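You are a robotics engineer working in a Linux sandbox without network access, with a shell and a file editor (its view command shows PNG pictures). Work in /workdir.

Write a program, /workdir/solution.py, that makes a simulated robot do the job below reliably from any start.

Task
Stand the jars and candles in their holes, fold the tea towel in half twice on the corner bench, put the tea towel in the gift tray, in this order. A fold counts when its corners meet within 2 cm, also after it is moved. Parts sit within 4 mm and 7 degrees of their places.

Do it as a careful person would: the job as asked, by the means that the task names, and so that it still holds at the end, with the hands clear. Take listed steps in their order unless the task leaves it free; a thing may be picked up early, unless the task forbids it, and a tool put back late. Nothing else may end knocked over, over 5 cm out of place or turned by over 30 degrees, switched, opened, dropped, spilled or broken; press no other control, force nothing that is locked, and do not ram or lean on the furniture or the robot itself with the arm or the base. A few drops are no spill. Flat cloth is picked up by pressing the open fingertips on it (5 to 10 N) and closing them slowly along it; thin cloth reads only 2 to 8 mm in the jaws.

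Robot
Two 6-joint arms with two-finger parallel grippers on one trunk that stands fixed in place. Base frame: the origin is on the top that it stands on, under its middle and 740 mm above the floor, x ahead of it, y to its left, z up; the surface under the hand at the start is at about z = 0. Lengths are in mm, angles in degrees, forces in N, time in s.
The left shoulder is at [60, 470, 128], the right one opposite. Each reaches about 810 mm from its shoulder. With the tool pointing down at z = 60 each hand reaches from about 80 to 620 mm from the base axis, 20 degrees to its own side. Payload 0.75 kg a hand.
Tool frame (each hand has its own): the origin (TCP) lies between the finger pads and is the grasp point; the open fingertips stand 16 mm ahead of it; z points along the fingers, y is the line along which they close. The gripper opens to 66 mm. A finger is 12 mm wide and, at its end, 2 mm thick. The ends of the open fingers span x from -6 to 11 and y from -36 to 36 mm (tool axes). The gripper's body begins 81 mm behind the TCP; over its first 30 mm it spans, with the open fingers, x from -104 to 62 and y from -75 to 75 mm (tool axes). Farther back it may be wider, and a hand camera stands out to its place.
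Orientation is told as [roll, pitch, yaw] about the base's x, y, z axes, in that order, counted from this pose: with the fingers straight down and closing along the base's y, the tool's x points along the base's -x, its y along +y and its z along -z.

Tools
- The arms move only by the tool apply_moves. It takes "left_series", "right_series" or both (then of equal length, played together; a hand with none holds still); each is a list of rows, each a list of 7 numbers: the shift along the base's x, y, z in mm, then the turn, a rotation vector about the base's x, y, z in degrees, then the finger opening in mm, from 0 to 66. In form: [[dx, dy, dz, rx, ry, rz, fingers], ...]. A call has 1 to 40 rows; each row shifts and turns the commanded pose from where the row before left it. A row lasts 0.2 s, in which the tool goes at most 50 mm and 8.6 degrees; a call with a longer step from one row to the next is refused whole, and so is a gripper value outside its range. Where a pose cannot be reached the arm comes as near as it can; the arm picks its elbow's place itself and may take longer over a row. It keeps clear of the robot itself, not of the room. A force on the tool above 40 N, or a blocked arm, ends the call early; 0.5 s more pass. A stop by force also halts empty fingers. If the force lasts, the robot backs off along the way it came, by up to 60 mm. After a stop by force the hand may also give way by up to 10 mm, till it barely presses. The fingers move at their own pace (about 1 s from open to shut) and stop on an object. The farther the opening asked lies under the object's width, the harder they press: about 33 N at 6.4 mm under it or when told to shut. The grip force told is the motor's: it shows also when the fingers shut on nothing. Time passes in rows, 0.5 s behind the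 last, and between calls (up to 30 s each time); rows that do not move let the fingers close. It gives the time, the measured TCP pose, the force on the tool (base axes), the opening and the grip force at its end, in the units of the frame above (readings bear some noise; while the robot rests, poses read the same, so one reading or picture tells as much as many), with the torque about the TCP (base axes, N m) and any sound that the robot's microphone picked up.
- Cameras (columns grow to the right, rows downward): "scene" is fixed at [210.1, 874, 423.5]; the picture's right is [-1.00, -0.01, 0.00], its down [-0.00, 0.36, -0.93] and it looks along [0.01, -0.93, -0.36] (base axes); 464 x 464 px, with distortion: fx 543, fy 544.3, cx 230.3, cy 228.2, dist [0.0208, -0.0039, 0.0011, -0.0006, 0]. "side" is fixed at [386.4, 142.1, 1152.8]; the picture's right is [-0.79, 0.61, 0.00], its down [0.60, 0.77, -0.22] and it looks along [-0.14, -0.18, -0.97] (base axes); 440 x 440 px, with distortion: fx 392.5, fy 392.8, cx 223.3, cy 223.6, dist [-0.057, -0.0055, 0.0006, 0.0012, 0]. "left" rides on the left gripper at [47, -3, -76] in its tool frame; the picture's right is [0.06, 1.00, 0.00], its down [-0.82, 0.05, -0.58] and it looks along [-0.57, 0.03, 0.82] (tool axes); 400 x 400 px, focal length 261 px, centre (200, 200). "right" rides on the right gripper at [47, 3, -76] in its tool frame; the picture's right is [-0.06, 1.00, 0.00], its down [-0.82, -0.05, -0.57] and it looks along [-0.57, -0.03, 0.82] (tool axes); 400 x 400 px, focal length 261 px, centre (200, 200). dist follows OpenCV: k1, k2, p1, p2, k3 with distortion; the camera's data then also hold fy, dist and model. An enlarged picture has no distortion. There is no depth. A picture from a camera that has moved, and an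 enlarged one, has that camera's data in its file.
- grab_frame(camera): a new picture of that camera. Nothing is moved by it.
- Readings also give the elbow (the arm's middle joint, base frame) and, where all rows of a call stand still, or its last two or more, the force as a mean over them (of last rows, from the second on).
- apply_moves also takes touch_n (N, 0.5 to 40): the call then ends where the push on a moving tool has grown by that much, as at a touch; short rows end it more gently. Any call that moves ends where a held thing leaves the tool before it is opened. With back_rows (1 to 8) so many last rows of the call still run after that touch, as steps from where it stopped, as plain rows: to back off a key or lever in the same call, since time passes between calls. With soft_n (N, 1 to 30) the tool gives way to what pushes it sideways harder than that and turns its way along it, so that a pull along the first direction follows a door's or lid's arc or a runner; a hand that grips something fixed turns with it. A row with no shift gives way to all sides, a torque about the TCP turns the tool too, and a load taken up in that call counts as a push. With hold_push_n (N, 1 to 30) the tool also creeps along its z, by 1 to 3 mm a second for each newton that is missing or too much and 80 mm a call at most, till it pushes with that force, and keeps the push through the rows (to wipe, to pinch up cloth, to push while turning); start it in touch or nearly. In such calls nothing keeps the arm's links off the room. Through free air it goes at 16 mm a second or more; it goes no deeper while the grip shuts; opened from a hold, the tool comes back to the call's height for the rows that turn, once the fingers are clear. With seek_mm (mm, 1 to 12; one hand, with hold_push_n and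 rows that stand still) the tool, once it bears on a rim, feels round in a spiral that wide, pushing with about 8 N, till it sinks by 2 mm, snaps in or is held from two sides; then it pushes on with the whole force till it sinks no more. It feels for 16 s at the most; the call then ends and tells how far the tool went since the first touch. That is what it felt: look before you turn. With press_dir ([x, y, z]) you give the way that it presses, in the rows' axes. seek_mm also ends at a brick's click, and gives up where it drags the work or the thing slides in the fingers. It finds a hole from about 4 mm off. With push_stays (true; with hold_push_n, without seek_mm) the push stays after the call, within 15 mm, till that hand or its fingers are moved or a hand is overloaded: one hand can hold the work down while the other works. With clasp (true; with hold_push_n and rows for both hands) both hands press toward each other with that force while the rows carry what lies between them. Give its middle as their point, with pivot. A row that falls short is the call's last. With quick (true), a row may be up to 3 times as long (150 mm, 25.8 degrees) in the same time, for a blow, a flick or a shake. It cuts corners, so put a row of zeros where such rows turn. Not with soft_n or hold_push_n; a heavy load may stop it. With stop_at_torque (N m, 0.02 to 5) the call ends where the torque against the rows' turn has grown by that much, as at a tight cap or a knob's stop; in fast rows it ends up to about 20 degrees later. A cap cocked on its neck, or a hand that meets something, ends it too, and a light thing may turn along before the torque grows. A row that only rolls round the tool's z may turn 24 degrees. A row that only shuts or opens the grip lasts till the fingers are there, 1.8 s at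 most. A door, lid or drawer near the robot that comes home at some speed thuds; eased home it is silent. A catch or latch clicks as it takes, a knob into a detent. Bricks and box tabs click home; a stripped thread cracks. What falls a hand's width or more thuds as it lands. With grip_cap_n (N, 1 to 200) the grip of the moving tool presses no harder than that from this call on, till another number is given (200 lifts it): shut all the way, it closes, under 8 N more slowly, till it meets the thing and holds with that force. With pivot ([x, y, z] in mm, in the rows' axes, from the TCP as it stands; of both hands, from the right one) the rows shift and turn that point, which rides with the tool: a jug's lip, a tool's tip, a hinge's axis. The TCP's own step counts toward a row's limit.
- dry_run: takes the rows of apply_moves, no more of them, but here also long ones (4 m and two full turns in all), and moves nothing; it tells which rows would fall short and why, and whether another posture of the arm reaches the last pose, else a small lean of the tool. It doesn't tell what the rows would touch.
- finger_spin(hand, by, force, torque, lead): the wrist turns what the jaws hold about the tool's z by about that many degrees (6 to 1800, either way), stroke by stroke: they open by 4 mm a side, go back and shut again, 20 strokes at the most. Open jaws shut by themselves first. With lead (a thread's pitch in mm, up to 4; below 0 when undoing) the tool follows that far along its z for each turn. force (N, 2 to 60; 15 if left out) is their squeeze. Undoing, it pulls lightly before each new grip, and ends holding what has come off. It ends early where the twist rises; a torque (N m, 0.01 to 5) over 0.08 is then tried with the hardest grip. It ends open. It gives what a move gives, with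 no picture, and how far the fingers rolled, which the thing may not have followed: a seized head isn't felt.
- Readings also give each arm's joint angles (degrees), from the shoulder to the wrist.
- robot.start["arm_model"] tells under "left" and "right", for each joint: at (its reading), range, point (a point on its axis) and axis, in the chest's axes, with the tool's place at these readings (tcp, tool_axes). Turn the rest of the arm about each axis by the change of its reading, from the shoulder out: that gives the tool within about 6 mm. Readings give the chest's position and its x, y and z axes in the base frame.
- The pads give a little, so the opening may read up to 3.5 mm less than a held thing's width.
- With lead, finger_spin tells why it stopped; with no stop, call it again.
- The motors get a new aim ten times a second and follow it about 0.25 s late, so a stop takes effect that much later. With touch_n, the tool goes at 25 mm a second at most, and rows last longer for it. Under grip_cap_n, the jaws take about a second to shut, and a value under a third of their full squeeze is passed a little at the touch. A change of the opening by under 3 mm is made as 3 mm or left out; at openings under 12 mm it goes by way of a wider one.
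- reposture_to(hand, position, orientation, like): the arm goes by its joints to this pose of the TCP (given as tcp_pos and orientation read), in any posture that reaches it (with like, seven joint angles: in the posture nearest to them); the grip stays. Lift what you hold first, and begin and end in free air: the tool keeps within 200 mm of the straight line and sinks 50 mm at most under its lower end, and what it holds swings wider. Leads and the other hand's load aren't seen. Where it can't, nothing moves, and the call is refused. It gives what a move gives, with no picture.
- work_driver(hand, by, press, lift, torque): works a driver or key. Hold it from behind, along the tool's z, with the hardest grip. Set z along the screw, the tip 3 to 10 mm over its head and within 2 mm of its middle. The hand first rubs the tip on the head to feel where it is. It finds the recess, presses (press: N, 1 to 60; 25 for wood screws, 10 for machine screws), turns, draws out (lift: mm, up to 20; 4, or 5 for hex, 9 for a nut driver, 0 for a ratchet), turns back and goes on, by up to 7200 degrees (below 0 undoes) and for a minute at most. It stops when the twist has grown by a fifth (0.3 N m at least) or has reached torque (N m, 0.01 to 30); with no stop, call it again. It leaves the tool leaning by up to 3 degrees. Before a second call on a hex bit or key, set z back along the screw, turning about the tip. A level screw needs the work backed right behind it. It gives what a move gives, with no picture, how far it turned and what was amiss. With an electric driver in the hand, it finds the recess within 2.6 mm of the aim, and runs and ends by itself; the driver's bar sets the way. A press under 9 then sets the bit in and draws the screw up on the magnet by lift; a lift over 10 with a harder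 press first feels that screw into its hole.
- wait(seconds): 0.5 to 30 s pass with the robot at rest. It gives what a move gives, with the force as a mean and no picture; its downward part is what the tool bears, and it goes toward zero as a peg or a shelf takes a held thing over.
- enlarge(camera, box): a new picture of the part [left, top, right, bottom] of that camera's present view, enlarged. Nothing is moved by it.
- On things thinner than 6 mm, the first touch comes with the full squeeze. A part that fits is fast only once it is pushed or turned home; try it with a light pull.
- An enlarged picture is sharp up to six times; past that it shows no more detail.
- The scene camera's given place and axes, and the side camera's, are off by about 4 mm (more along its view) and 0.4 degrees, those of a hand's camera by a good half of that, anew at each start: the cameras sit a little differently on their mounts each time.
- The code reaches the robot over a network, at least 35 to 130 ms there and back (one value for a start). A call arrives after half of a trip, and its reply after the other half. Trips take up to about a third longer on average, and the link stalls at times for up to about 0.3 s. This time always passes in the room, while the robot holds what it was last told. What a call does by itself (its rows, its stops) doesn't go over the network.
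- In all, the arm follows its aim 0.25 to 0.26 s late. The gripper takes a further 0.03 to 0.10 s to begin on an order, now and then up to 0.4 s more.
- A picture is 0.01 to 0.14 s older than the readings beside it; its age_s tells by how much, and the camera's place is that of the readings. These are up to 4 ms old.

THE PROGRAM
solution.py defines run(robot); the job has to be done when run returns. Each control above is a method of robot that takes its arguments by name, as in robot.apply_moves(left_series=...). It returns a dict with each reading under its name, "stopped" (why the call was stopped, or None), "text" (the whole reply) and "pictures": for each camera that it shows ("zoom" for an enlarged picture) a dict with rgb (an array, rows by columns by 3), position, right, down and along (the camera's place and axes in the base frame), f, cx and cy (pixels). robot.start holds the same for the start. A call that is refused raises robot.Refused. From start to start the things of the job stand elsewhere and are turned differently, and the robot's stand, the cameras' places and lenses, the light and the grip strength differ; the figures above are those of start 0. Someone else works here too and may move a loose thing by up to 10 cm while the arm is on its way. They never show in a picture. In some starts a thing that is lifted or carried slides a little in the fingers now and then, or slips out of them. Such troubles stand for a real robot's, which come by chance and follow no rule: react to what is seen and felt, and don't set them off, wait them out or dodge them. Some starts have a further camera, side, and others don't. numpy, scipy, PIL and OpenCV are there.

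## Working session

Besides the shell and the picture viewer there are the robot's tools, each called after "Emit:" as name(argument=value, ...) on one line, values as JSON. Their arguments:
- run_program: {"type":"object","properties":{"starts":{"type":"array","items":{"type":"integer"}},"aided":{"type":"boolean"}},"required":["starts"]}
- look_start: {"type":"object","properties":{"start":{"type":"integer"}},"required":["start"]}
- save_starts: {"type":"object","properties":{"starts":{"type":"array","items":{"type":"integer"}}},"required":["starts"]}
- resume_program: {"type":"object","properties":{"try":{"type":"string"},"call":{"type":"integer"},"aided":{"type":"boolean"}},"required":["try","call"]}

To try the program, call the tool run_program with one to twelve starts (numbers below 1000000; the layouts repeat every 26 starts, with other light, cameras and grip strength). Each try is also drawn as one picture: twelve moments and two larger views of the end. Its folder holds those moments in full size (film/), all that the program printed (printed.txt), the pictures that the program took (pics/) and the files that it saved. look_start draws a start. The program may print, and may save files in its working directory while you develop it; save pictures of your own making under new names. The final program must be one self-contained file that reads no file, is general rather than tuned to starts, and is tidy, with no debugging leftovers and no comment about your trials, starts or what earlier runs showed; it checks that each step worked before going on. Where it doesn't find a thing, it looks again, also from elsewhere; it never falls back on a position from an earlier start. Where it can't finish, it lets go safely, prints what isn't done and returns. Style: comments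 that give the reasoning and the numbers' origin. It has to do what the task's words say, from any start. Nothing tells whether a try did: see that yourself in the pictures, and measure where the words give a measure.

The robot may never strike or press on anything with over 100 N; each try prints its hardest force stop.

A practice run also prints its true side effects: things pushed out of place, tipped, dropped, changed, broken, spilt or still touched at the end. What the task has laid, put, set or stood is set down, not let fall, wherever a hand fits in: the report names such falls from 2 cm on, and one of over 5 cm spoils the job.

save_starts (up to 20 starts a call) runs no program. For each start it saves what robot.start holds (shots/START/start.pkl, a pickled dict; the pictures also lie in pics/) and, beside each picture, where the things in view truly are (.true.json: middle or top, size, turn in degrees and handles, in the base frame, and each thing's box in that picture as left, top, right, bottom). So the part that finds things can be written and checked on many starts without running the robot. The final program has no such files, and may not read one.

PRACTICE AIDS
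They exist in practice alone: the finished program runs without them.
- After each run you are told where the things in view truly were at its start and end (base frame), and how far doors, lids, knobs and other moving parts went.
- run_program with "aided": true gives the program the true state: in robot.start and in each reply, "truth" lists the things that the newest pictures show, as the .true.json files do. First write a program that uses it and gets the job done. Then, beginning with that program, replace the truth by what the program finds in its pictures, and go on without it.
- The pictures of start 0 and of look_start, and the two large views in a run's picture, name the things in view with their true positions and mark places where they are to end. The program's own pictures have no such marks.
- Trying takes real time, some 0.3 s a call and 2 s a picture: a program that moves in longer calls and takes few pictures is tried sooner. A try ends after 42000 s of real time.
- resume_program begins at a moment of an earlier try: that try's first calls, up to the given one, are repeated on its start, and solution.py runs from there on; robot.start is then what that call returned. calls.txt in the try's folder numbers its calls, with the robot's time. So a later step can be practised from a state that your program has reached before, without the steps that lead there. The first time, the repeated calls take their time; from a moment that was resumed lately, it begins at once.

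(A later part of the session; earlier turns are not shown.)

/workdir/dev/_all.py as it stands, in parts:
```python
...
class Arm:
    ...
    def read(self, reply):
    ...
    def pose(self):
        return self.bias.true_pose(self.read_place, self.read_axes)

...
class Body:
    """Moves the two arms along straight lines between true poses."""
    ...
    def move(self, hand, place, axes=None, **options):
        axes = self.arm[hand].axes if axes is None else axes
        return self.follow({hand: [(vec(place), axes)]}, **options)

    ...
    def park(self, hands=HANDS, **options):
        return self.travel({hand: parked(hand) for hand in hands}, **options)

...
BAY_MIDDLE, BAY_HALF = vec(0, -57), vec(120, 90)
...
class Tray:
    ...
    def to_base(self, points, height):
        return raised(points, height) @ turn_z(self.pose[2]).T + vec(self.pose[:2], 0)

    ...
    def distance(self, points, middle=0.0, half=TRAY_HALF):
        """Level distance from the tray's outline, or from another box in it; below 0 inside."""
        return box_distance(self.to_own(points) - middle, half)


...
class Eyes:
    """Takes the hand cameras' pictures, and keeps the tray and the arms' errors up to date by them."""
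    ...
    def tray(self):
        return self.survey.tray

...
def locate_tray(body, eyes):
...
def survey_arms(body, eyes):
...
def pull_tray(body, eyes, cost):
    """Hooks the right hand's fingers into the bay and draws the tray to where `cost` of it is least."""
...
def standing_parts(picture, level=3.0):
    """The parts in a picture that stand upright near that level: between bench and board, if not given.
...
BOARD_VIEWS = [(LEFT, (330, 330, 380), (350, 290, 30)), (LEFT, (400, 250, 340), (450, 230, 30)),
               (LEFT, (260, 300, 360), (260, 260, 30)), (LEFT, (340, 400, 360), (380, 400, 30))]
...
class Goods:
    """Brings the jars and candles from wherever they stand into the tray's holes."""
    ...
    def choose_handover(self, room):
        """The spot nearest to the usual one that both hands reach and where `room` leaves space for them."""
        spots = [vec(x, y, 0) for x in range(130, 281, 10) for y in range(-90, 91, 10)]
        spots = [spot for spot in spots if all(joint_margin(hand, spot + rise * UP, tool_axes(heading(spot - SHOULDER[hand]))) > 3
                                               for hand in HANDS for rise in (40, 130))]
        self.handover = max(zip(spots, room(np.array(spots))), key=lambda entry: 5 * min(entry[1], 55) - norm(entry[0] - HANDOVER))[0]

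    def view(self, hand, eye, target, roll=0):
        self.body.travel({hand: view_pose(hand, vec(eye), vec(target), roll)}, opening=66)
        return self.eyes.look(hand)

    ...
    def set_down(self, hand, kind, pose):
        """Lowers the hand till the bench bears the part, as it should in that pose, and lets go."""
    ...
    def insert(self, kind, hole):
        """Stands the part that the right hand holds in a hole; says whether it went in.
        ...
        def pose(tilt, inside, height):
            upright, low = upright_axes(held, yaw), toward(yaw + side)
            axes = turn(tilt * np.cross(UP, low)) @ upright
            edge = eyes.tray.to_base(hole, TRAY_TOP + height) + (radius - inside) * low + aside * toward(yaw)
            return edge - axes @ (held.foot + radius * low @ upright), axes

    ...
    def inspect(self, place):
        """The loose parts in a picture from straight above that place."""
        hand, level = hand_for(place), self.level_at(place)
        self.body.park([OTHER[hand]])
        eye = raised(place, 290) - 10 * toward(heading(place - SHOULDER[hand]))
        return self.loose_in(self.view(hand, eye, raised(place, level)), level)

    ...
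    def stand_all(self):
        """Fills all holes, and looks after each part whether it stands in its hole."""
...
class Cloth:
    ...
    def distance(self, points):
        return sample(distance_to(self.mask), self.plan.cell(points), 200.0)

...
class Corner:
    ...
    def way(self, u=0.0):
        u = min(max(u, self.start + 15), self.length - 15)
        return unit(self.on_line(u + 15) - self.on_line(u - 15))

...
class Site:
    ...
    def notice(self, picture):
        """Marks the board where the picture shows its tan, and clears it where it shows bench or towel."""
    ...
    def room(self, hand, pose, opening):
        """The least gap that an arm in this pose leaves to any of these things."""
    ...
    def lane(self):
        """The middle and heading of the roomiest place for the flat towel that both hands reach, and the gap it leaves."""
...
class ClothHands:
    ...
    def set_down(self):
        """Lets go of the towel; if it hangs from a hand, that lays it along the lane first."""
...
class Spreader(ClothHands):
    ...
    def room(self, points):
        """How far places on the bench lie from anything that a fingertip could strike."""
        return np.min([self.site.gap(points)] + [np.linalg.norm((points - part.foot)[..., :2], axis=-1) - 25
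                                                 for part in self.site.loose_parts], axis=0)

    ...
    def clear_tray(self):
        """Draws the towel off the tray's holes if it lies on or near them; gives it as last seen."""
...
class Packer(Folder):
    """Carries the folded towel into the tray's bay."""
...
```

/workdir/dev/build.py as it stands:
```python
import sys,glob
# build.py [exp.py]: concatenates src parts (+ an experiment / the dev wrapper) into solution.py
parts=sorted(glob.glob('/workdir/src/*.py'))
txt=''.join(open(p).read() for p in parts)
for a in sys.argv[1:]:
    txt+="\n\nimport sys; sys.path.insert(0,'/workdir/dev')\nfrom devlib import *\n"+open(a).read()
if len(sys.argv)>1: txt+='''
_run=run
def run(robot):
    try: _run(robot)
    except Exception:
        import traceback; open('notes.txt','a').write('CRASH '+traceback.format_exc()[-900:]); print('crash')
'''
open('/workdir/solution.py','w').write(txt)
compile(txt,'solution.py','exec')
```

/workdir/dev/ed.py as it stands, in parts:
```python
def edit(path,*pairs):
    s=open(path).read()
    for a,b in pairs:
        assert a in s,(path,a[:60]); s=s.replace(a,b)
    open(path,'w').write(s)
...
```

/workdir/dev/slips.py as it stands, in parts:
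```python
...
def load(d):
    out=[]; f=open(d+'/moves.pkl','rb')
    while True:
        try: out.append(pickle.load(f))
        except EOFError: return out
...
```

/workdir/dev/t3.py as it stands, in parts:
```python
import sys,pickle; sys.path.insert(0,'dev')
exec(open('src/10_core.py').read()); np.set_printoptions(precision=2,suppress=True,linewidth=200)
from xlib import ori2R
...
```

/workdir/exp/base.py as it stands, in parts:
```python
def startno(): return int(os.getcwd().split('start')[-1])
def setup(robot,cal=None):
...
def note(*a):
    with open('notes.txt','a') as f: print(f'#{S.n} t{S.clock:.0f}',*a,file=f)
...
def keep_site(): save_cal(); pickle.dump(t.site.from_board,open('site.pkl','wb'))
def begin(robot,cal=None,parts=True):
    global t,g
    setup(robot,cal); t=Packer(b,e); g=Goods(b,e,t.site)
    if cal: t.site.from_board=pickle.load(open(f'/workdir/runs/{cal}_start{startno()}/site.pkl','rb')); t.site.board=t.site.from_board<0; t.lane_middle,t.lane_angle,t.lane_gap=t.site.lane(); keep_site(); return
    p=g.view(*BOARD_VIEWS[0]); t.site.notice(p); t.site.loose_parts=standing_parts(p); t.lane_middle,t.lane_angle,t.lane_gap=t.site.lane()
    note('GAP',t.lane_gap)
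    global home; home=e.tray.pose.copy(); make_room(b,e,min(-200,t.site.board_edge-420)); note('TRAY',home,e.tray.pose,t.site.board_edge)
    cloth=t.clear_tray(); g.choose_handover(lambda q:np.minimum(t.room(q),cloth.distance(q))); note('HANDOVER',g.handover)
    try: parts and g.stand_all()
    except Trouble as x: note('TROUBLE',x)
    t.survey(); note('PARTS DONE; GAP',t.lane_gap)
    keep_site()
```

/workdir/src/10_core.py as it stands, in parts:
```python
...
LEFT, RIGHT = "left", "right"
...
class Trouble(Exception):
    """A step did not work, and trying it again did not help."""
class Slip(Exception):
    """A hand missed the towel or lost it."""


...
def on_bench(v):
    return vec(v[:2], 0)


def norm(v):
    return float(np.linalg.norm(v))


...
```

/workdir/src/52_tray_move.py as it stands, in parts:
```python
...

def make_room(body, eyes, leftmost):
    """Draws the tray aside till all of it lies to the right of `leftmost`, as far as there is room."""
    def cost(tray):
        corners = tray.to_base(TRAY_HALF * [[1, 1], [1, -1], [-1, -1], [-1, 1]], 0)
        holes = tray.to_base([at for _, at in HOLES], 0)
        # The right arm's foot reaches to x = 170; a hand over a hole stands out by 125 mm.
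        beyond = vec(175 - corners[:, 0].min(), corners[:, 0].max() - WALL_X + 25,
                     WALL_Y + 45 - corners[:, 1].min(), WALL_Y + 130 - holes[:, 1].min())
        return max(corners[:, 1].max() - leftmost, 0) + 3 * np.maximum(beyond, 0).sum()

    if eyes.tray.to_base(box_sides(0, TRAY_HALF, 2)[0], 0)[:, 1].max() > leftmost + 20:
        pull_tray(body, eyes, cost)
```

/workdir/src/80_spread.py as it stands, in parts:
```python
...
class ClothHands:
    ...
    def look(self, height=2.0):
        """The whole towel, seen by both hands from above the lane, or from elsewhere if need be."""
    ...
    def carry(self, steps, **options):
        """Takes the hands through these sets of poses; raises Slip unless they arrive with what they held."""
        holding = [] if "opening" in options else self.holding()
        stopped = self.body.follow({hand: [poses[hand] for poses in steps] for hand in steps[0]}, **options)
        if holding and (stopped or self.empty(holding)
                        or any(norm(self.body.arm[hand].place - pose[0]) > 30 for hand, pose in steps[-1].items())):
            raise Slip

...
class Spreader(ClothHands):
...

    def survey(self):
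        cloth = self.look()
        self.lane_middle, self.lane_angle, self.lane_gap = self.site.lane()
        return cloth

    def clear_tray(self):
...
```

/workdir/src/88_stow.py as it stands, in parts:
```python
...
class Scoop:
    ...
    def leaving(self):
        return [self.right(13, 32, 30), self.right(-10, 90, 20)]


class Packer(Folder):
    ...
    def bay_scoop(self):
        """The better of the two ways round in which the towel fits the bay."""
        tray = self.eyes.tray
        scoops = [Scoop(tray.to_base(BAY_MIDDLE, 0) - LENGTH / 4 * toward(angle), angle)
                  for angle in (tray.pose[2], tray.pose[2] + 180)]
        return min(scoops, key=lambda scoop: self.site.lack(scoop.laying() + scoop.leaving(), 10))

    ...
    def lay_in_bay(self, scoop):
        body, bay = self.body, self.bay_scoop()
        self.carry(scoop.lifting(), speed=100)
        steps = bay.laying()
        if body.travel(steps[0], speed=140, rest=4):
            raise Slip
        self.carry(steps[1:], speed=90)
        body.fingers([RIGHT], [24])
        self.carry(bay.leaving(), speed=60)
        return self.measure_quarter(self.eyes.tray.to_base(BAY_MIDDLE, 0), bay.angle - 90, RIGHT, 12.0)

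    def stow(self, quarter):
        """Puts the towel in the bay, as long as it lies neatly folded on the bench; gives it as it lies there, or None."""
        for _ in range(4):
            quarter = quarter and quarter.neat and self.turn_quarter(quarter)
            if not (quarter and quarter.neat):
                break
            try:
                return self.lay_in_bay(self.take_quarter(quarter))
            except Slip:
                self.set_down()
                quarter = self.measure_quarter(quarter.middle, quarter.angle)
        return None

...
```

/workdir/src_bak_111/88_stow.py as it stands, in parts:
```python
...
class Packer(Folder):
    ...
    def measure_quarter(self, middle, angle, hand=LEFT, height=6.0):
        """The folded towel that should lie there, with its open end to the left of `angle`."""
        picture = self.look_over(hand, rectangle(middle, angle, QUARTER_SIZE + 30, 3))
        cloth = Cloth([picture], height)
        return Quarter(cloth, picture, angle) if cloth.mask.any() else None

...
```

```bash
cd /workdir && sed -n 215,351p src/60_parts.py; cat src/75_site.py
```

```text
        for yaw in range(0, 360, 10):
            for side in (90, -90):
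                poses = pose(tilt, 4, 50), pose(tilt, 4, 0), pose(0, 0, TRAY_FLOOR - TRAY_TOP)
                margin = min(joint_margin(RIGHT, *at) for at in poses)
                room = min(finger_clearance(*at, 2 * radius + 16, self.seated) for at in poses[1:])
                ways.append((20 * min(margin - 3, 0) + 5 * min(room, 15) - 0.1 * abs(joints(RIGHT, *poses[2])[5]),
                             yaw, side))
        _, yaw, side = max(ways)
        body.travel({RIGHT: pose(tilt, 4, 50)}, height=CARRY_HEIGHT)
        for aside in (0.0, 0.0, 2.0, -2.0):
            for height in (14, None):
                if not self.holds(RIGHT, kind):
                    return False
                picture = eyes.look(RIGHT)
                eyes.survey.loosen_tray(2 if height else 0.5, 0.5)
                if not eyes.track_tray(picture, 25) and height:
                    return False
                held = self.in_hand(kind, picture)
                if height:
                    body.move(RIGHT, *pose(tilt, 4, height), speed=70)
            body.follow({RIGHT: [pose(tilt, 4, 5), pose(tilt, 4, -dip)]}, speed=25, bearing=True)
            body.follow({RIGHT: [pose(tilt, -2, -dip - 0.5), pose(tilt / 2, -2, -dip - 1), pose(0, -1, -dip - 3)]},
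                        speed=12, bearing=True)
            if depth() > 1.5 or arm.force[2] < 8:
                body.move(RIGHT, *pose(0, 0, TRAY_FLOOR - TRAY_TOP - 2), speed=20, bearing=True, touch_n=8)
            if depth() > 10 and self.holds(RIGHT, kind):
                now = held_part(eyes.look(RIGHT), kind, GRIP_HEIGHT[kind])
                # The part's top tells whether it went down with the hand, or gave way in the fingers.
                if now and norm(now.at(now.height) - held.at(held.height)) < 6:
                    self.let_go(RIGHT, kind)
                    return True
            body.move(RIGHT, arm.place + 25 * UP, speed=60)
            body.move(RIGHT, *pose(tilt, 4, 50), speed=80)
        return False

    def look_at_holes(self):
        """Notes the parts that stand in holes, and gives the other holes; finds the tray anew if it has been moved."""
        eyes = self.eyes
        for _ in range(3):
            middle = eyes.tray.to_base(vec(0, 90), TRAY_TOP)
            eye = middle - 30 * toward(heading(middle - SHOULDER[RIGHT])) + 290 * UP
            rows = [eyes.tray.to_base(at, 70) for _, at in HOLES]
            poses = [looking_at(RIGHT, eye, middle, facing) for facing in range(0, 360, 10)]
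            pose = max(poses, key=lambda pose: 20 * min(joint_margin(RIGHT, *pose) - 3, 0)
                       + min(eyes.room_in_view(RIGHT, pose, rows), 40) - 0.1 * abs(joints(RIGHT, *pose)[5]))
            self.body.travel({RIGHT: pose}, opening=66)
            picture = eyes.look(RIGHT)
            eyes.survey.loosen_tray(4, 1.5)
            if eyes.track_tray(picture):
                parts = [Part(kind, eyes.tray.to_base(at, TRAY_FLOOR)) for kind, at in HOLES]
                self.seated = [part for part in parts if stands_at(picture, part)]
                return [hole for hole, part in zip(HOLES, parts) if part not in self.seated]
            locate_tray(self.body, eyes)
        raise Trouble("the tray's holes are not to be seen")

    def loose_in(self, picture, level=3.0):
        """The parts out of their holes that the picture shows steeply enough to place them."""
        def aside(part):
            return norm((part.middle - picture.lens.place)[:2])

        # A lying candle may pass for a standing one; only from straight above do they differ clearly.
        standing = standing_parts(picture, level)
        sure = [part for part in standing if part.kind == JAR or aside(part) > 55]
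        lying = lying_parts(picture, sure + self.seated, level)
        standing = [part for part in standing if part in sure or not nearest(lying, part.middle, 30)]
        return [part for part in standing + lying if aside(part) < 280 and not nearest(self.seated, part.middle, 20)]

    def inspect(self, place):
        """The loose parts in a picture from straight above that place."""
        hand, level = hand_for(place), self.level_at(place)
        self.body.park([OTHER[hand]])
        eye = raised(place, 290) - 10 * toward(heading(place - SHOULDER[hand]))
        return self.loose_in(self.view(hand, eye, raised(place, level)), level)

    def find(self, kinds, views):
        """A part of one of these kinds that is not in a hole, and the parts around it.

        What blocks the handover goes first, then what the fingers have most room round."""
        def trouble(part):
            return part.lying + sum(norm((part.middle - place)[:2]) < 40 for place in self.mishaps)

        def score(part):
            room = roomiest_yaw(hand_for(part.foot), raised(part.middle, 45), 2 * part.radius + 20,
                                [other for other in seen if other is not part])[1]
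            return room - 60 * trouble(part) + 200 * (norm((part.middle - self.handover)[:2]) < 110)

        for roll in (0, 70):
            for hand, eye, target in views:
                self.body.park([OTHER[hand]])
                seen = self.loose_in(self.view(hand, eye, target, roll))
                for part in sorted((part for part in seen if part.kind in kinds), key=score, reverse=True):
                    if trouble(part) or self.level_at(part.middle) > BOARD_FLOOR:
                        seen = self.inspect(part.middle)
                        part = nearest(seen, part.middle, 50, kinds)
                    if part:
                        return part, [other for other in seen if other is not part]
        raise Trouble("no further jar or candle is to be seen")

    def bring(self, part, others, hole):
        """Takes a standing part into a hole; says whether that worked.

        One that is found on the tray may lean on a hole's rim, so it is stood on the bench first."""
        hand, kind = hand_for(part.foot), part.kind
        if hand == LEFT or self.eyes.tray.distance(part.foot) < 0:
            if hand == LEFT:
                self.site.loose_parts = others
            self.body.park([OTHER[hand]])
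            if not (self.pick(hand, part, others + self.seated) and self.put_down(hand, kind)):
                return False
            part, others = Part(kind, self.handover), []
        self.body.park([LEFT], opening=66)
        if not self.pick(RIGHT, part, others + self.seated):
            return False
        if self.insert(kind, hole):
            return True
        if self.holds(RIGHT, kind):
            self.put_down(RIGHT, kind)
        return False

    def stand_all(self):
        """Fills all holes, and looks after each part whether it stands in its hole."""
        tidy = True
        for _ in range(20):
            empty = self.look_at_holes()
            if not empty:
                self.site.loose_parts = []
                return
            # After a mishap a part may be anywhere on the way, and must not be left in the way.
            part, others = self.find({kind for kind, _ in empty},
                                     BOARD_VIEWS + STRAY_VIEWS if tidy else STRAY_VIEWS + BOARD_VIEWS)
            if part.lying:
                tidy, done = False, self.stand_up(part, others)
            else:
                tidy = done = self.bring(part, others, next(at for kind, at in empty if kind == part.kind))
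            if not done:
                self.mishaps.append(part.middle)
        raise Trouble("not all jars and candles stand in their holes")


# ---------------------------------------------------------------- the room left for the towel

# The board's floor and rim are 6 and 10 mm high; a candle on it or in its hole reaches up to 80 mm.
BOARD_FLOOR, BOARD_TOP, PARTS_TOP = 6.0, 10.0, 80.0


def rectangle(middle, angle, half, count=12):
    return vec(middle[:2], 0) + raised(box_sides(0, vec(half), count)[0] / 0.975, 0) @ turn_z(angle).T


def cheapest(choices, costs, lack):
    """The choice for which cost and `lack` are least together; the latter is slow to work out."""
    best = (np.inf, None)
    for index in np.argsort(costs):
        if costs[index] >= best[0]:
            break
        best = min(best, (costs[index] + lack(choices[index]), choices[index]), key=lambda entry: entry[0])
    return best[1]


class Site:
    """What the towel and the hands have to keep clear of: tray, board, parts, trunk and wall."""

    def __init__(self, eyes):
        self.eyes = eyes
        self.plan = Plan((0, -100), (660, 620), 2.0)
        self.board = np.zeros(self.plan.shape, bool)
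        self.from_board = np.full(self.plan.shape, 500.0)
        self.loose_parts = []

    def notice(self, picture):
        """Marks the board where the picture shows its tan, and clears it where it shows bench or towel."""
        seen = self.plan.draw(picture.lens, shrink(picture.free & (picture.light > 35), 2), BOARD_TOP) > 0.99
        warmth = self.plan.draw(picture.lens, blur(picture.warmth, 1.0), BOARD_TOP)
        yellow = self.plan.draw(picture.lens, picture.yellow, BOARD_TOP)
        tan = seen & (warmth > 0.11) & (yellow > -0.12) & (self.eyes.tray.distance(self.plan.xy) > 150)
        board = self.board & ~(seen & (warmth < 0.07)) | tan
        for piece in pieces(grow(shrink(board, 3), 3), 1000)[:1]:
            hull = cv2.convexHull(border(piece))
            self.board = cv2.fillConvexPoly(np.zeros(self.plan.shape, np.uint8), hull, 1) > 0
            self.from_board = distance_to(self.board) - distance_to(~self.board)
            self.from_board *= self.plan.step

    @property
    def board_edge(self):
        return np.min(self.plan.xy[self.board][:, 1], initial=250.0)

    def board_gap(self, points):
        return sample(self.from_board, self.plan.cell(points), 300.0)

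    def gap(self, points):
        """Level distance to the nearest thing. Cloth may brush the board, which is low and empty."""
        points = np.asarray(points)
        return np.min([self.eyes.tray.distance(points), self.board_gap(points) + 6, WALL_X - points[..., 0],
                       np.linalg.norm(points[..., :2], axis=-1) - 55], axis=0)

    def room(self, hand, pose, opening):
        """The least gap that an arm in this pose leaves to any of these things."""
        balls, tray = arm_balls(hand, *pose, opening), self.eyes.tray
        places, radii = balls[:, :3], balls[:, 3]
        tall = [(tray.to_base(at, 0), PART_RADIUS[kind]) for kind, at in HOLES]
        tall += [(part.middle, part.radius + 5) for part in self.loose_parts]
        prisms = [(np.maximum(tray.distance(places), -tray.distance(places, BAY_MIDDLE, BAY_HALF)), TRAY_TOP),
                  (self.board_gap(places), BOARD_TOP)]
        prisms += [(np.linalg.norm((places - foot)[:, :2], axis=1) - radius, PARTS_TOP) for foot, radius in tall]
        gaps = [np.hypot(np.maximum(beside, 0), np.maximum(places[:, 2] - top, 0)) - radii for beside, top in prisms]
        # The balls behind the fingers are some 15 mm larger than the hand.
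        above_bench = (places[:, 2] - radii)[2 * len(FINGER_BALLS):] + 15
        return min(np.min(gaps), above_bench.min(), (WALL_X - places[:, 0] - radii).min(), ball_gap(balls, TRUNK_BALLS))

    def lack(self, steps, opening):
        """By how many mm or degrees the worst of these sets of poses is out of reach or too near to something."""
        return max(max(2 - joint_margin(hand, *pose), 5 - self.room(hand, pose, opening), 0)
                   + max(8 - clearance(poses, opening), 0) for poses in steps for hand, pose in poses.items())

    def crowding(self, middles, angle, half):
        """How badly a rectangle of cloth at each of these places would run against something."""
        gaps = self.gap(np.asarray(middles)[..., None, :] + rectangle((0, 0), angle, half, 16))
        return np.maximum(14 - gaps.min(-1), 0) ** 2 / 14 + 0.05 * np.maximum(40 - gaps.min(-1), 0)

    def way_for(self, half, start, goal, handles):
        """The least crowded way for a rectangle of cloth between two poses (middle, angle).

        It goes in steps of up to 10 degrees and 30 mm, and keeps its `handles` well within reach."""
        plan = Plan((120, -200), (470, 300), 10.0)
        turned = wrap(goal[1] - start[1])
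        angles = start[1] + turned * vec([0] * 4, np.linspace(0, 1, int(abs(turned) / 10) + 2), [1] * 4)
        effort = 0.15 * (np.mgrid[-3:4, -3:4] ** 2).sum(0)
        totals = [np.linalg.norm(plan.points(0) - start[0], axis=2) ** 2]
        for angle in angles:
            cost = self.crowding(plan.points(0), angle, half)
            for hand, handle in handles.items():
                places = plan.points(0) + turn_z(angle) @ handle
                cost += np.maximum(170 - np.linalg.norm(places, axis=2), 0)
                cost += np.maximum(np.linalg.norm(places - on_bench(SHOULDER[hand]), axis=2) - 590, 0)
            totals.append(cost + ndimage.grey_erosion(totals[-1], structure=-effort, mode="nearest"))
        way = [goal]
        for total, angle in zip(totals[:0:-1], angles[::-1]):
            step = ((plan.points(0) - way[-1][0]) ** 2).sum(2) / plan.step ** 2
            way.append((plan.points(0).reshape(-1, 3)[(total + 0.15 * step + 1e3 * (step > 19)).argmin()], angle))
        return [start] + way[::-1]

    def best_ways(self, ways, opening):
        """Picks from each hand's list of (cost, poses) so that all is within reach and keeps clear.

        Gives the poses for each hand, and by how many mm or degrees the best choice still falls short."""
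        def lack(hand, poses):
            return (max(2 - min(joint_margin(hand, *pose) for pose in poses), 0)
                    + max(5 - min(self.room(hand, pose, opening) for pose in poses), 0))

        ranked = [sorted(((cost + 10 * (short := lack(hand, poses)), short, poses) for cost, poses in options),
                         key=lambda way: way[0])[:20] for hand, options in ways.items()]
        best = (np.inf, np.inf, None)
        for choice in sorted(product(*ranked), key=lambda choice: sum(way[0] for way in choice)):
            cost, short = (sum(way[i] for way in choice) for i in (0, 1))
            if cost >= best[0]:
                break
            paths = dict(zip(ways, (way[2] for way in choice)))
            close = max(10 - min(clearance(dict(zip(paths, poses)), opening) for poses in zip(*paths.values())), 0)
            best = min(best, (cost + 10 * close, short + close, paths), key=lambda entry: entry[0])
        return best[2], best[1]

    def lane(self):
        """The middle and heading of the roomiest place for the flat towel that both hands reach, and the gap it leaves."""
        def gap(y, angle):
            return self.gap(rectangle((320, y), angle, (LENGTH / 2, WIDTH / 2), 24)).min()

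        def score(place):
            room = gap(*place)
            return min(room, 15) + 0.2 * min(room, 45) - 0.1 * abs(place[0] - 20) - 0.4 * abs(place[1])

        y, angle = max(product(range(-60, 171, 4), range(-12, 13, 2)), key=score)
        return vec(320, y, 0), float(angle), gap(y, angle)
```

```bash
cd /workdir; grep -l -i "someone" runs/*/*.txt 2>/dev/null | head; sed -n 1,60p src/60_parts.py; cat src/45_eyes.py | sed -n 60,129p
```

```text
# ---------------------------------------------------------------- standing the jars and candles in their holes

# Neither arm reaches both the board and the tray, so the left hand stands each part on the bench
# near the robot, where the right hand takes it over.
HANDOVER = vec(170, 40, 0)
# The TCP's height over a part's foot: the pads lie on the jar's shoulder and the candle's upper third.
GRIP_HEIGHT = {JAR: 39.0, CANDLE: 44.0}
# A lying part is taken near its middle, with the TCP so high that the fingertips just clear the bench.
LYING_GRIP, LYING_GRIP_RISE = {JAR: 30.0, CANDLE: 38.0}, 21.0
PAD = vec(3.0, 0, 0)
CARRY_HEIGHT = 165.0
# The hand, its camera's place and what it looks at, in the search for parts.
BOARD_VIEWS = [(LEFT, (330, 330, 380), (350, 290, 30)), (LEFT, (400, 250, 340), (450, 230, 30)),
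               (LEFT, (260, 300, 360), (260, 260, 30)), (LEFT, (340, 400, 360), (380, 400, 30))]
STRAY_VIEWS = [(LEFT, (200, 130, 360), (190, 30, 30)), (LEFT, (320, 170, 360), (380, 70, 30)),
               (RIGHT, (220, -230, 360), (220, -160, 30)), (RIGHT, (370, -250, 340), (430, -150, 30)),
               (RIGHT, (330, -450, 360), (370, -480, 30))]


def finger_clearance(place, axes, opening, others):
    """The least gap between the open fingers and other parts; a finger thickens toward the hand."""
    gaps = [99.0]
    for part in others:
        height = np.clip(part.at(part.height)[2] + 4 - (place[2] - FINGERTIP), 0, 80)
        own = (vec(part.foot[:2], place[2]) - place) @ axes - PAD
        half = vec(7 + 0.33 * height, 1.5 + 0.23 * height)
        gaps.append(box_distance(vec(own[0], abs(own[1]) - opening / 2 - half[1]), half) - part.radius)
    return min(gaps)


def roomiest_yaw(hand, place, opening, others):
    """The yaw for working at `place` from above that is within reach and clears `others`, and its score."""
    def score(yaw):
        margin = min(joint_margin(hand, place + rise * UP, tool_axes(yaw)) for rise in (0, 80))
        room = finger_clearance(place, tool_axes(yaw), opening, others)
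        return 20 * min(margin - 3, 0) + 5 * min(room, 12) - 0.1 * abs(joints(hand, place, tool_axes(yaw))[5])

    yaw = max(range(0, 360, 10), key=score)
    return yaw, score(yaw)


def hand_for(place):
    """The right hand, which serves the tray, takes whatever it reaches well."""
    return LEFT if place[1] > 90 or norm((place - SHOULDER[RIGHT])[:2]) > 590 else RIGHT


def nearest(parts, place, within, kinds=(JAR, CANDLE)):
    parts = [part for part in parts if part.kind in kinds and norm((part.middle - place)[:2]) < within]
    return min(parts, key=lambda part: norm((part.middle - place)[:2]), default=None)


def upright_axes(held, yaw):
    """Tool axes that hold the part upright, however it has tilted in the fingers."""
    return tool_axes(yaw) @ turn_y(np.degrees(np.arctan2(held.axis[0], -held.axis[2])))


class Goods:
    """Brings the jars and candles from wherever they stand into the tray's holes."""
        if points is not None:
            shot = self.robot.start["pictures"][hand]
            size = shot["rgb"].shape[0]
            lens = self.lens(hand, self.body.arm[hand].pose, shot)
            around = np.reshape(points, (-1, 1, 3)) + margin * raised(circle(8), 0)
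            pixels = np.clip(np.nan_to_num(lens.pixels(around.reshape(-1, 3))), 0, size)
            low, high = pixels.min(0), pixels.max(0)
            side = int(np.clip((high - low).max(), size / 5, size))
            left, top = np.clip((low + high - side) / 2, 0, size - side).astype(int).tolist()
            if side < 0.9 * size:
                reply = self.robot.enlarge(camera=hand, box=[left, top, left + side, top + side])
                return self.picture(hand, reply["pictures"]["zoom"])
        return self.picture(hand, self.robot.grab_frame(camera=hand)["pictures"][hand])

    def room_in_view(self, hand, pose, points):
        """How many pixels the worst of `points` would lie clear of the open fingers and the picture's rim."""
        lens = self.lens(hand, pose, self.robot.start["pictures"][hand])
        return sample(self.room[hand], lens.pixels(np.array(points)), -300.0).min()

    def look_at_tray(self, hand):
        corners = TRAY_HALF * [[1, 1], [1, -1], [-1, -1], [-1, 1]]
        return self.look(hand, self.tray.to_base(corners, TRAY_TOP), 40)

    def track_tray(self, picture, least=60):
        """Learns from a picture that shows the tray where it is expected; says whether it did."""
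        spread = np.sqrt(np.diag(self.survey.doubt(picture)))
        fit = lambda start: fit_tray(picture, self.tray, 3 * spread + [1, 1, 1, 5, 5, 5], (12, 9, 6, 4, 2.5), start)
        best = fit(np.zeros(6))
        if best[3] < 0.9:
            best = max(best, fit(self.aim_at_tray(picture, self.tray)), key=lambda result: result[2])
        change, information, count, share = best
        if count < least or share < 0.62 or self.survey.surprise(picture, change, information) > 40:
            return False
        self.survey.learn(picture, change, information)
        self.refresh(picture)
        return True

    @staticmethod
    def aim_at_tray(picture, tray):
        """The camera's turn that best lays the tray's outline over the wood in the picture."""
        own = Plan(-TRAY_HALF + 4, TRAY_HALF, 10.0).xy.reshape(-1, 2)
        points = tray.to_base(own, TRAY_TOP)
        rim, outward = box_sides(0, TRAY_HALF, 20)
        around = tray.to_base(rim + 14 * outward, TRAY_TOP / 2)
        wood = blur(1.0 * picture.wood - picture.bench, 1.5)

        def score(turned):
            lens = picture.lens.moved(vec(picture.lens.axes @ turned, 0, 0, 0))
            return sample(wood, lens.pixels(points)).sum() - 2 * sample(wood, lens.pixels(around)).sum()

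        best = np.zeros(3)
        for step, count in ((2.0, 4), (0.7, 2)):
            steps = step * np.arange(-count, count + 1)
            best = max((best + (a, b, c) for a in steps for b in steps for c in (-1.5 * step, 0, 1.5 * step)), key=score)
        return vec(picture.lens.axes @ best, 0, 0, 0)

    def find_tray(self, picture):
        """Looks for the tray anywhere in the picture; says whether it was found."""
        fits = []
        for pose in search_tray(picture):
            _, _, count, share = fit = fit_tray(picture, Tray(pose), [3, 3, 3, 25, 25, 12], (12, 9, 6, 4, 2.5))
            if count > 90 and share > 0.68:
                fits.append((count * share ** 2, pose, fit))
        if not fits:
            return False
        _, pose, (change, information, _, _) = max(fits, key=lambda entry: entry[0])
        self.survey.restart_tray(pose)
        self.survey.learn(picture, change, information)
        self.refresh(picture)
        return True
```

```bash
cd /workdir && sed -n 60,135p src/60_parts.py; cat dev/devlib.py | head -80
```

```text
    """Brings the jars and candles from wherever they stand into the tray's holes."""

    def __init__(self, body, eyes, site):
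        self.body, self.eyes, self.site = body, eyes, site
        self.handover = HANDOVER
        self.seated, self.mishaps = [], []

    def choose_handover(self, room):
        """The spot nearest to the usual one that both hands reach and where `room` leaves space for them."""
        spots = [vec(x, y, 0) for x in range(130, 281, 10) for y in range(-90, 91, 10)]
        spots = [spot for spot in spots if all(joint_margin(hand, spot + rise * UP, tool_axes(heading(spot - SHOULDER[hand]))) > 3
                                               for hand in HANDS for rise in (40, 130))]
        self.handover = max(zip(spots, room(np.array(spots))), key=lambda entry: 5 * min(entry[1], 55) - norm(entry[0] - HANDOVER))[0]

    def view(self, hand, eye, target, roll=0):
        self.body.travel({hand: view_pose(hand, vec(eye), vec(target), roll)}, opening=66)
        return self.eyes.look(hand)

    def level_at(self, place):
        """The height of what a part rests on at that place."""
        tray = self.eyes.tray
        if tray.distance(place) < 0:
            return TRAY_FLOOR if tray.distance(place, BAY_MIDDLE, BAY_HALF) < 0 else TRAY_TOP
        return BOARD_FLOOR if self.site.board_gap(place) < 0 else 0.0

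    def holds(self, hand, kind):
        return abs(self.body.arm[hand].opening - (2 * PART_RADIUS[kind] - 2)) < 4

    def in_hand(self, kind, picture):
        """The held part in tool axes; as it was gripped, if the picture does not tell."""
        return held_part(picture, kind, GRIP_HEIGHT[kind]) or Part(kind, PAD + GRIP_HEIGHT[kind] * UP, -UP)

    def grip(self, hand, kind, pose, opening):
        """Lowers the hand over a part, shuts it and lifts it; says whether it holds the part."""
        body = self.body
        body.fingers([hand], [opening])
        body.move(hand, *pose, speed=70)
        if body.arm[hand].place[2] < pose[0][2] + 6:
            body.fingers([hand], [0])
        if not self.holds(hand, kind):
            body.fingers([hand], [opening])
        body.move(hand, *lifted(pose, 75), speed=110)
        return self.holds(hand, kind)

    def pick(self, hand, part, others):
        """Takes a standing part, looking twice on the way down; says whether the hand holds it."""
        body, kind = self.body, part.kind
        opening, level = 2 * part.radius + 20, max(self.level_at(part.foot), 3.0)
        axes = tool_axes(roomiest_yaw(hand, part.at(GRIP_HEIGHT[kind]), opening, others)[0])
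        body.travel({hand: (part.at(part.height + 60) - axes @ PAD, axes)}, opening=66)
        for within, gap in ((30, 30), (6, None)):
            seen = standing_parts(self.eyes.look(hand), level)
            part = nearest(seen, part.middle, within, [kind])
            if part is None or finger_clearance(part.at(GRIP_HEIGHT[kind]), axes, opening,
                                                [other for other in seen if other is not part]) < -4:
                return False
            if gap:
                body.move(hand, part.at(part.height + gap) - axes @ PAD, axes, speed=100)
        return self.grip(hand, kind, (part.at(GRIP_HEIGHT[kind]) - axes @ PAD, axes), opening)

    def let_go(self, hand, kind):
        """Eases the arm's strain, so that the hand stays put as it opens, and draws it off along the fingers."""
        arm = self.body.arm[hand]
        self.body.move(hand, arm.place - UP, bearing=True)
        self.body.fingers([hand], [2 * PART_RADIUS[kind] + 16])
        self.body.move(hand, arm.place + 70 * unit(UP - arm.axes[:, 2]), speed=90)

    def set_down(self, hand, kind, pose):
        """Lowers the hand till the bench bears the part, as it should in that pose, and lets go."""
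        arm = self.body.arm[hand]
        for depth in (1, 5, 9):
            self.body.move(hand, *lifted(pose, -depth), speed=40, bearing=True)
            if arm.place[2] > pose[0][2] - depth + 2 and arm.force[2] > 6:
                break
        self.let_go(hand, kind)

# development wrapper: logs calls, truth and pictures
import pickle, json, cv2, numpy as np, time, os
np.set_printoptions(precision=1,suppress=True,linewidth=200)
class Spy:
    def __init__(s,robot,savepics=False):
        s._r=robot; s.start=robot.start; s.Refused=robot.Refused; s.truth=robot.start.get('truth'); s.n=0; s.np=0
        s.f=open('log.txt','w',buffering=1); s.clock=robot.start.get('clock',0); s.last=robot.start; s.savepics=savepics; s.tag=''
    def log(s,*a): print(*a,file=s.f)
    def __getattr__(s,name):
        fn=getattr(s._r,name)
        def call(**kw):
            s.n+=1
            try: r=fn(**kw)
            except s.Refused as e:
                s.log(f'#{s.n} {name} REFUSED {e}'); raise
            s.truth=r.get('truth',s.truth)
            if 'clock' in r:
                s.clock=r['clock']; s.last=r
                with open('moves.pkl','ab') as f: pickle.dump((name,kw,{k:v for k,v in r.items() if k not in('pictures','text','truth')}),f)
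                o={k:(len(v) if k.endswith('series') else v) for k,v in kw.items()}
                hs=[h for h in('left','right') if h+'_series' in kw] or ['left','right']
                s.log(f'#{s.n} t={s.clock} {name[:5]}',' '.join(f'{k[:6]}={v}' for k,v in o.items()),' | '.join(f"{h[0]} {r[h+'_tcp_pos']} {r[h+'_orientation']} F{r[h+'_wrist_force']} o{r[h+'_opening']} g{r[h+'_grasp_force']}" for h in hs))
                extra=[l for l in r['text'].split('\n') if not l.startswith(('clock','left_','right_','chest','left joints','right joints'))]
                if extra: s.log('   TEXT',extra)
            if r.get('pictures'):
                s.np+=1; p=list(r['pictures'].values())[0]
                s.log(f'#{s.n} pic {s.np} {kw} {s.tag}')
                pickle.dump(dict(pic={k:v for k,v in p.items() if k!='rgb'},kw=kw,tag=s.tag,call=s.n,last={k:v for k,v in s.last.items() if k not in('pictures','text','truth','arm_model')},truth=s.truth),open(f'p{s.np:03d}.pkl','wb'))
                cv2.imwrite(f'p{s.np:03d}.png',p['rgb'][:,:,::-1])
            return r
        return call
    def thing(s,name): return [t for t in s.truth if t['name']==name]
    def corners(s): return np.array(s.thing('tea towel')[0]['own_corners'])
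    def towel(s,msg=''):
        t=s.thing('tea towel')[0]; m=f"   towel {msg} {[[int(v) for v in c] for c in t['own_corners']]} open {t['lies_open']} top {t['top_z']} "+str({k:v for k,v in t.items() if k not in('name','own_corners','lies_open','top_z','corners','box','centre')} or '')
        s.log(m); print(m); return t
    def zoomat(s,cam,p,half):
        c=s.start['pictures'].get(cam) if cam in('scene','side') else None
        if c is None:
            c=s.grab_frame(camera=cam)['pictures'][cam]
            if cam in ('scene','side'): s.start['pictures'][cam]=c
        q=np.array([c['right'],c['down'],c['along']])@(np.array(p)-c['position']); u=c['f']*q[:2]/q[2]+[c['cx'],c['cy']]; r=c['f']*half/q[2]
        W=c['rgb'].shape[0]; r=min(r,W/2-1); u=np.clip(u,r,W-r)
        return s.enlarge(camera=cam,box=[int(v) for v in(u[0]-r,u[1]-r,u[0]+r,u[1]+r)])
```

```bash
cd /workdir && cat > src/90_run.py <<'EOF'


# ---------------------------------------------------------------- the job

class Job:
    """The job's steps."""

    def __init__(self, robot):
        self.body = Body(robot)
        self.eyes = Eyes(self.body)
        self.towel = Packer(self.body, self.eyes)
        self.goods = Goods(self.body, self.eyes, self.towel.site)
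        self.tray_home = None

    def make_room(self):
        """Finds tray, board and parts; draws the tray aside, for room to fold in, and the towel off the tray."""
        body, eyes, towel, site = self.body, self.eyes, self.towel, self.towel.site
        survey_arms(body, eyes)
        picture = self.goods.view(*BOARD_VIEWS[0])
        site.notice(picture)
        site.loose_parts = standing_parts(picture)
        towel.choose_lane()
        self.tray_home = eyes.tray.pose.copy()
        # Turning the towel after its first fold takes a gap of some 420 mm between board and tray.
        draw_tray_aside(body, eyes, min(-200, site.board_edge - 420))
        cloth = towel.clear_tray()
        self.goods.choose_handover(lambda points: np.minimum(towel.room(points), cloth.distance(points)))

    def tidy_up(self):
        """Draws the tray back to where it stood, and sees that all is still in it."""
        pull_tray(self.body, self.eyes, lambda tray: norm((tray.pose - self.tray_home)[:2]))
        self.goods.stand_all()
        self.towel.measure_in_bay()
        self.body.park()

    def let_go_safely(self):
        """Lowers whatever the hands hold till it bears on something, and takes them out of the way."""
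        body = self.body
        for hand, arm in body.arm.items():
            if arm.asked_opening == 0 and arm.opening > 12:
                body.move(hand, on_bench(arm.place), touch_n=8)
        self.towel.set_down()
        body.park()


def run(robot):
    job = Job(robot)
    steps = [("make room on the bench", job.make_room),
             ("stand the jars and candles in their holes", job.goods.stand_all),
             ("fold the tea towel twice and put it in the tray", job.towel.fold_and_stow),
             ("put the tray back and check it", job.tidy_up)]
    try:
        while steps:
            steps[0][1]()
            steps.pop(0)
    except (Trouble, Slip, robot.Refused) as trouble:
        print(f"Stopped: {trouble}. Not done: {'; '.join(name for name, _ in steps)}.")
        try:
            job.let_go_safely()
        except (Trouble, robot.Refused) as further:
            print(f"The hands could not be taken out of the way: {further}.")
EOF
python3 - <<'EOF'
import sys; sys.path.insert(0,'dev')
from ed import *
import inspect; print(inspect.getsource(edit)); print(inspect.getsource(between))
EOF
```

```text
def edit(path,*pairs):
    s=open(path).read()
    for a,b in pairs:
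        assert a in s,(path,a[:60]); s=s.replace(a,b)
    open(path,'w').write(s)

def between(path,a,b,new):
    s=open(path).read(); i=s.index(a); j=s.index(b,i) if b else len(s); open(path,'w').write(s[:i]+new+s[j:])
```

```bash
cd /workdir && python3 - <<'EOF'
import sys; sys.path.insert(0,'dev')
from ed import *
edit('src/52_tray_move.py',('def make_room(body','def draw_tray_aside(body'))
edit('src/10_core.py',('''    """A hand missed the towel or lost it."""''','''    """A hand missed the towel or lost it."""'''))
edit('src/80_spread.py',('''    def survey(self):
        cloth = self.look()
        self.lane_middle, self.lane_angle, self.lane_gap = self.site.lane()
        return cloth
''','''    def choose_lane(self):
        self.lane_middle, self.lane_angle, self.lane_gap = self.site.lane()

    def survey(self):
        cloth = self.look()
        self.choose_lane()
        return cloth
'''))
edit('src/88_stow.py',('''        self.carry(bay.leaving(), speed=60)
        return self.measure_quarter(self.eyes.tray.to_base(BAY_MIDDLE, 0), bay.angle - 90, RIGHT, 12.0)
''','''        self.carry(bay.leaving(), speed=60)
        return self.measure_in_bay()

    def measure_in_bay(self):
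        return self.measure_quarter(self.eyes.tray.to_base(BAY_MIDDLE, 0), self.bay_scoop().angle - 90, RIGHT, 12.0)
'''),('''            try:
                return self.lay_in_bay(''','''            locate_tray(self.body, self.eyes)
            try:
                return self.lay_in_bay('''))
s=open('exp/base.py').read()
s=s[:s.index('def begin(')]+'''def begin(robot,cal):
    global t,g
    setup(robot,cal); t=Packer(b,e); g=Goods(b,e,t.site)
    t.site.from_board=pickle.load(open(f'/workdir/runs/{cal}_start{startno()}/site.pkl','rb')); t.site.board=t.site.from_board<0; t.choose_lane(); keep_site()
_ji=Job.__init__
def ji(self,robot):
    global b,e,t,g,L,R
    _ji(self,robot); b,e,t,g=self.body,self.eyes,self.towel,self.goods; L,R=b.arm[LEFT],b.arm[RIGHT]
Job.__init__=ji
_mr=Job.make_room
def mr(self): _mr(self); note('ROOM',self.tray_home,e.tray.pose,'board %d gap %d'%(t.site.board_edge,t.lane_gap)); keep_site()
Job.make_room=mr
_fs=Packer.fold_and_stow
def fs(self): note('PARTS DONE'); keep_site(); return _fs(self)
Packer.fold_and_stow=fs
def trouble_init(self,*a): Exception.__init__(self,*a); note('TROUBLE',*a)
Trouble.__init__=trouble_init
real_run=run
def whole(robot,parts=True):
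    global S
    S=Spy(robot)
    if not parts: Goods.stand_all=lambda self:None
    real_run(S); note('END')
'''
open('exp/base.py','w').write(s)
open('exp/k6.py','w').write('def run(robot): whole(robot)\n')
open('exp/k7.py','w').write('def run(robot): whole(robot,False)\n')
EOF
python3 dev/build.py exp/base.py exp/k7.py && echo ok
```

```text
ok
```

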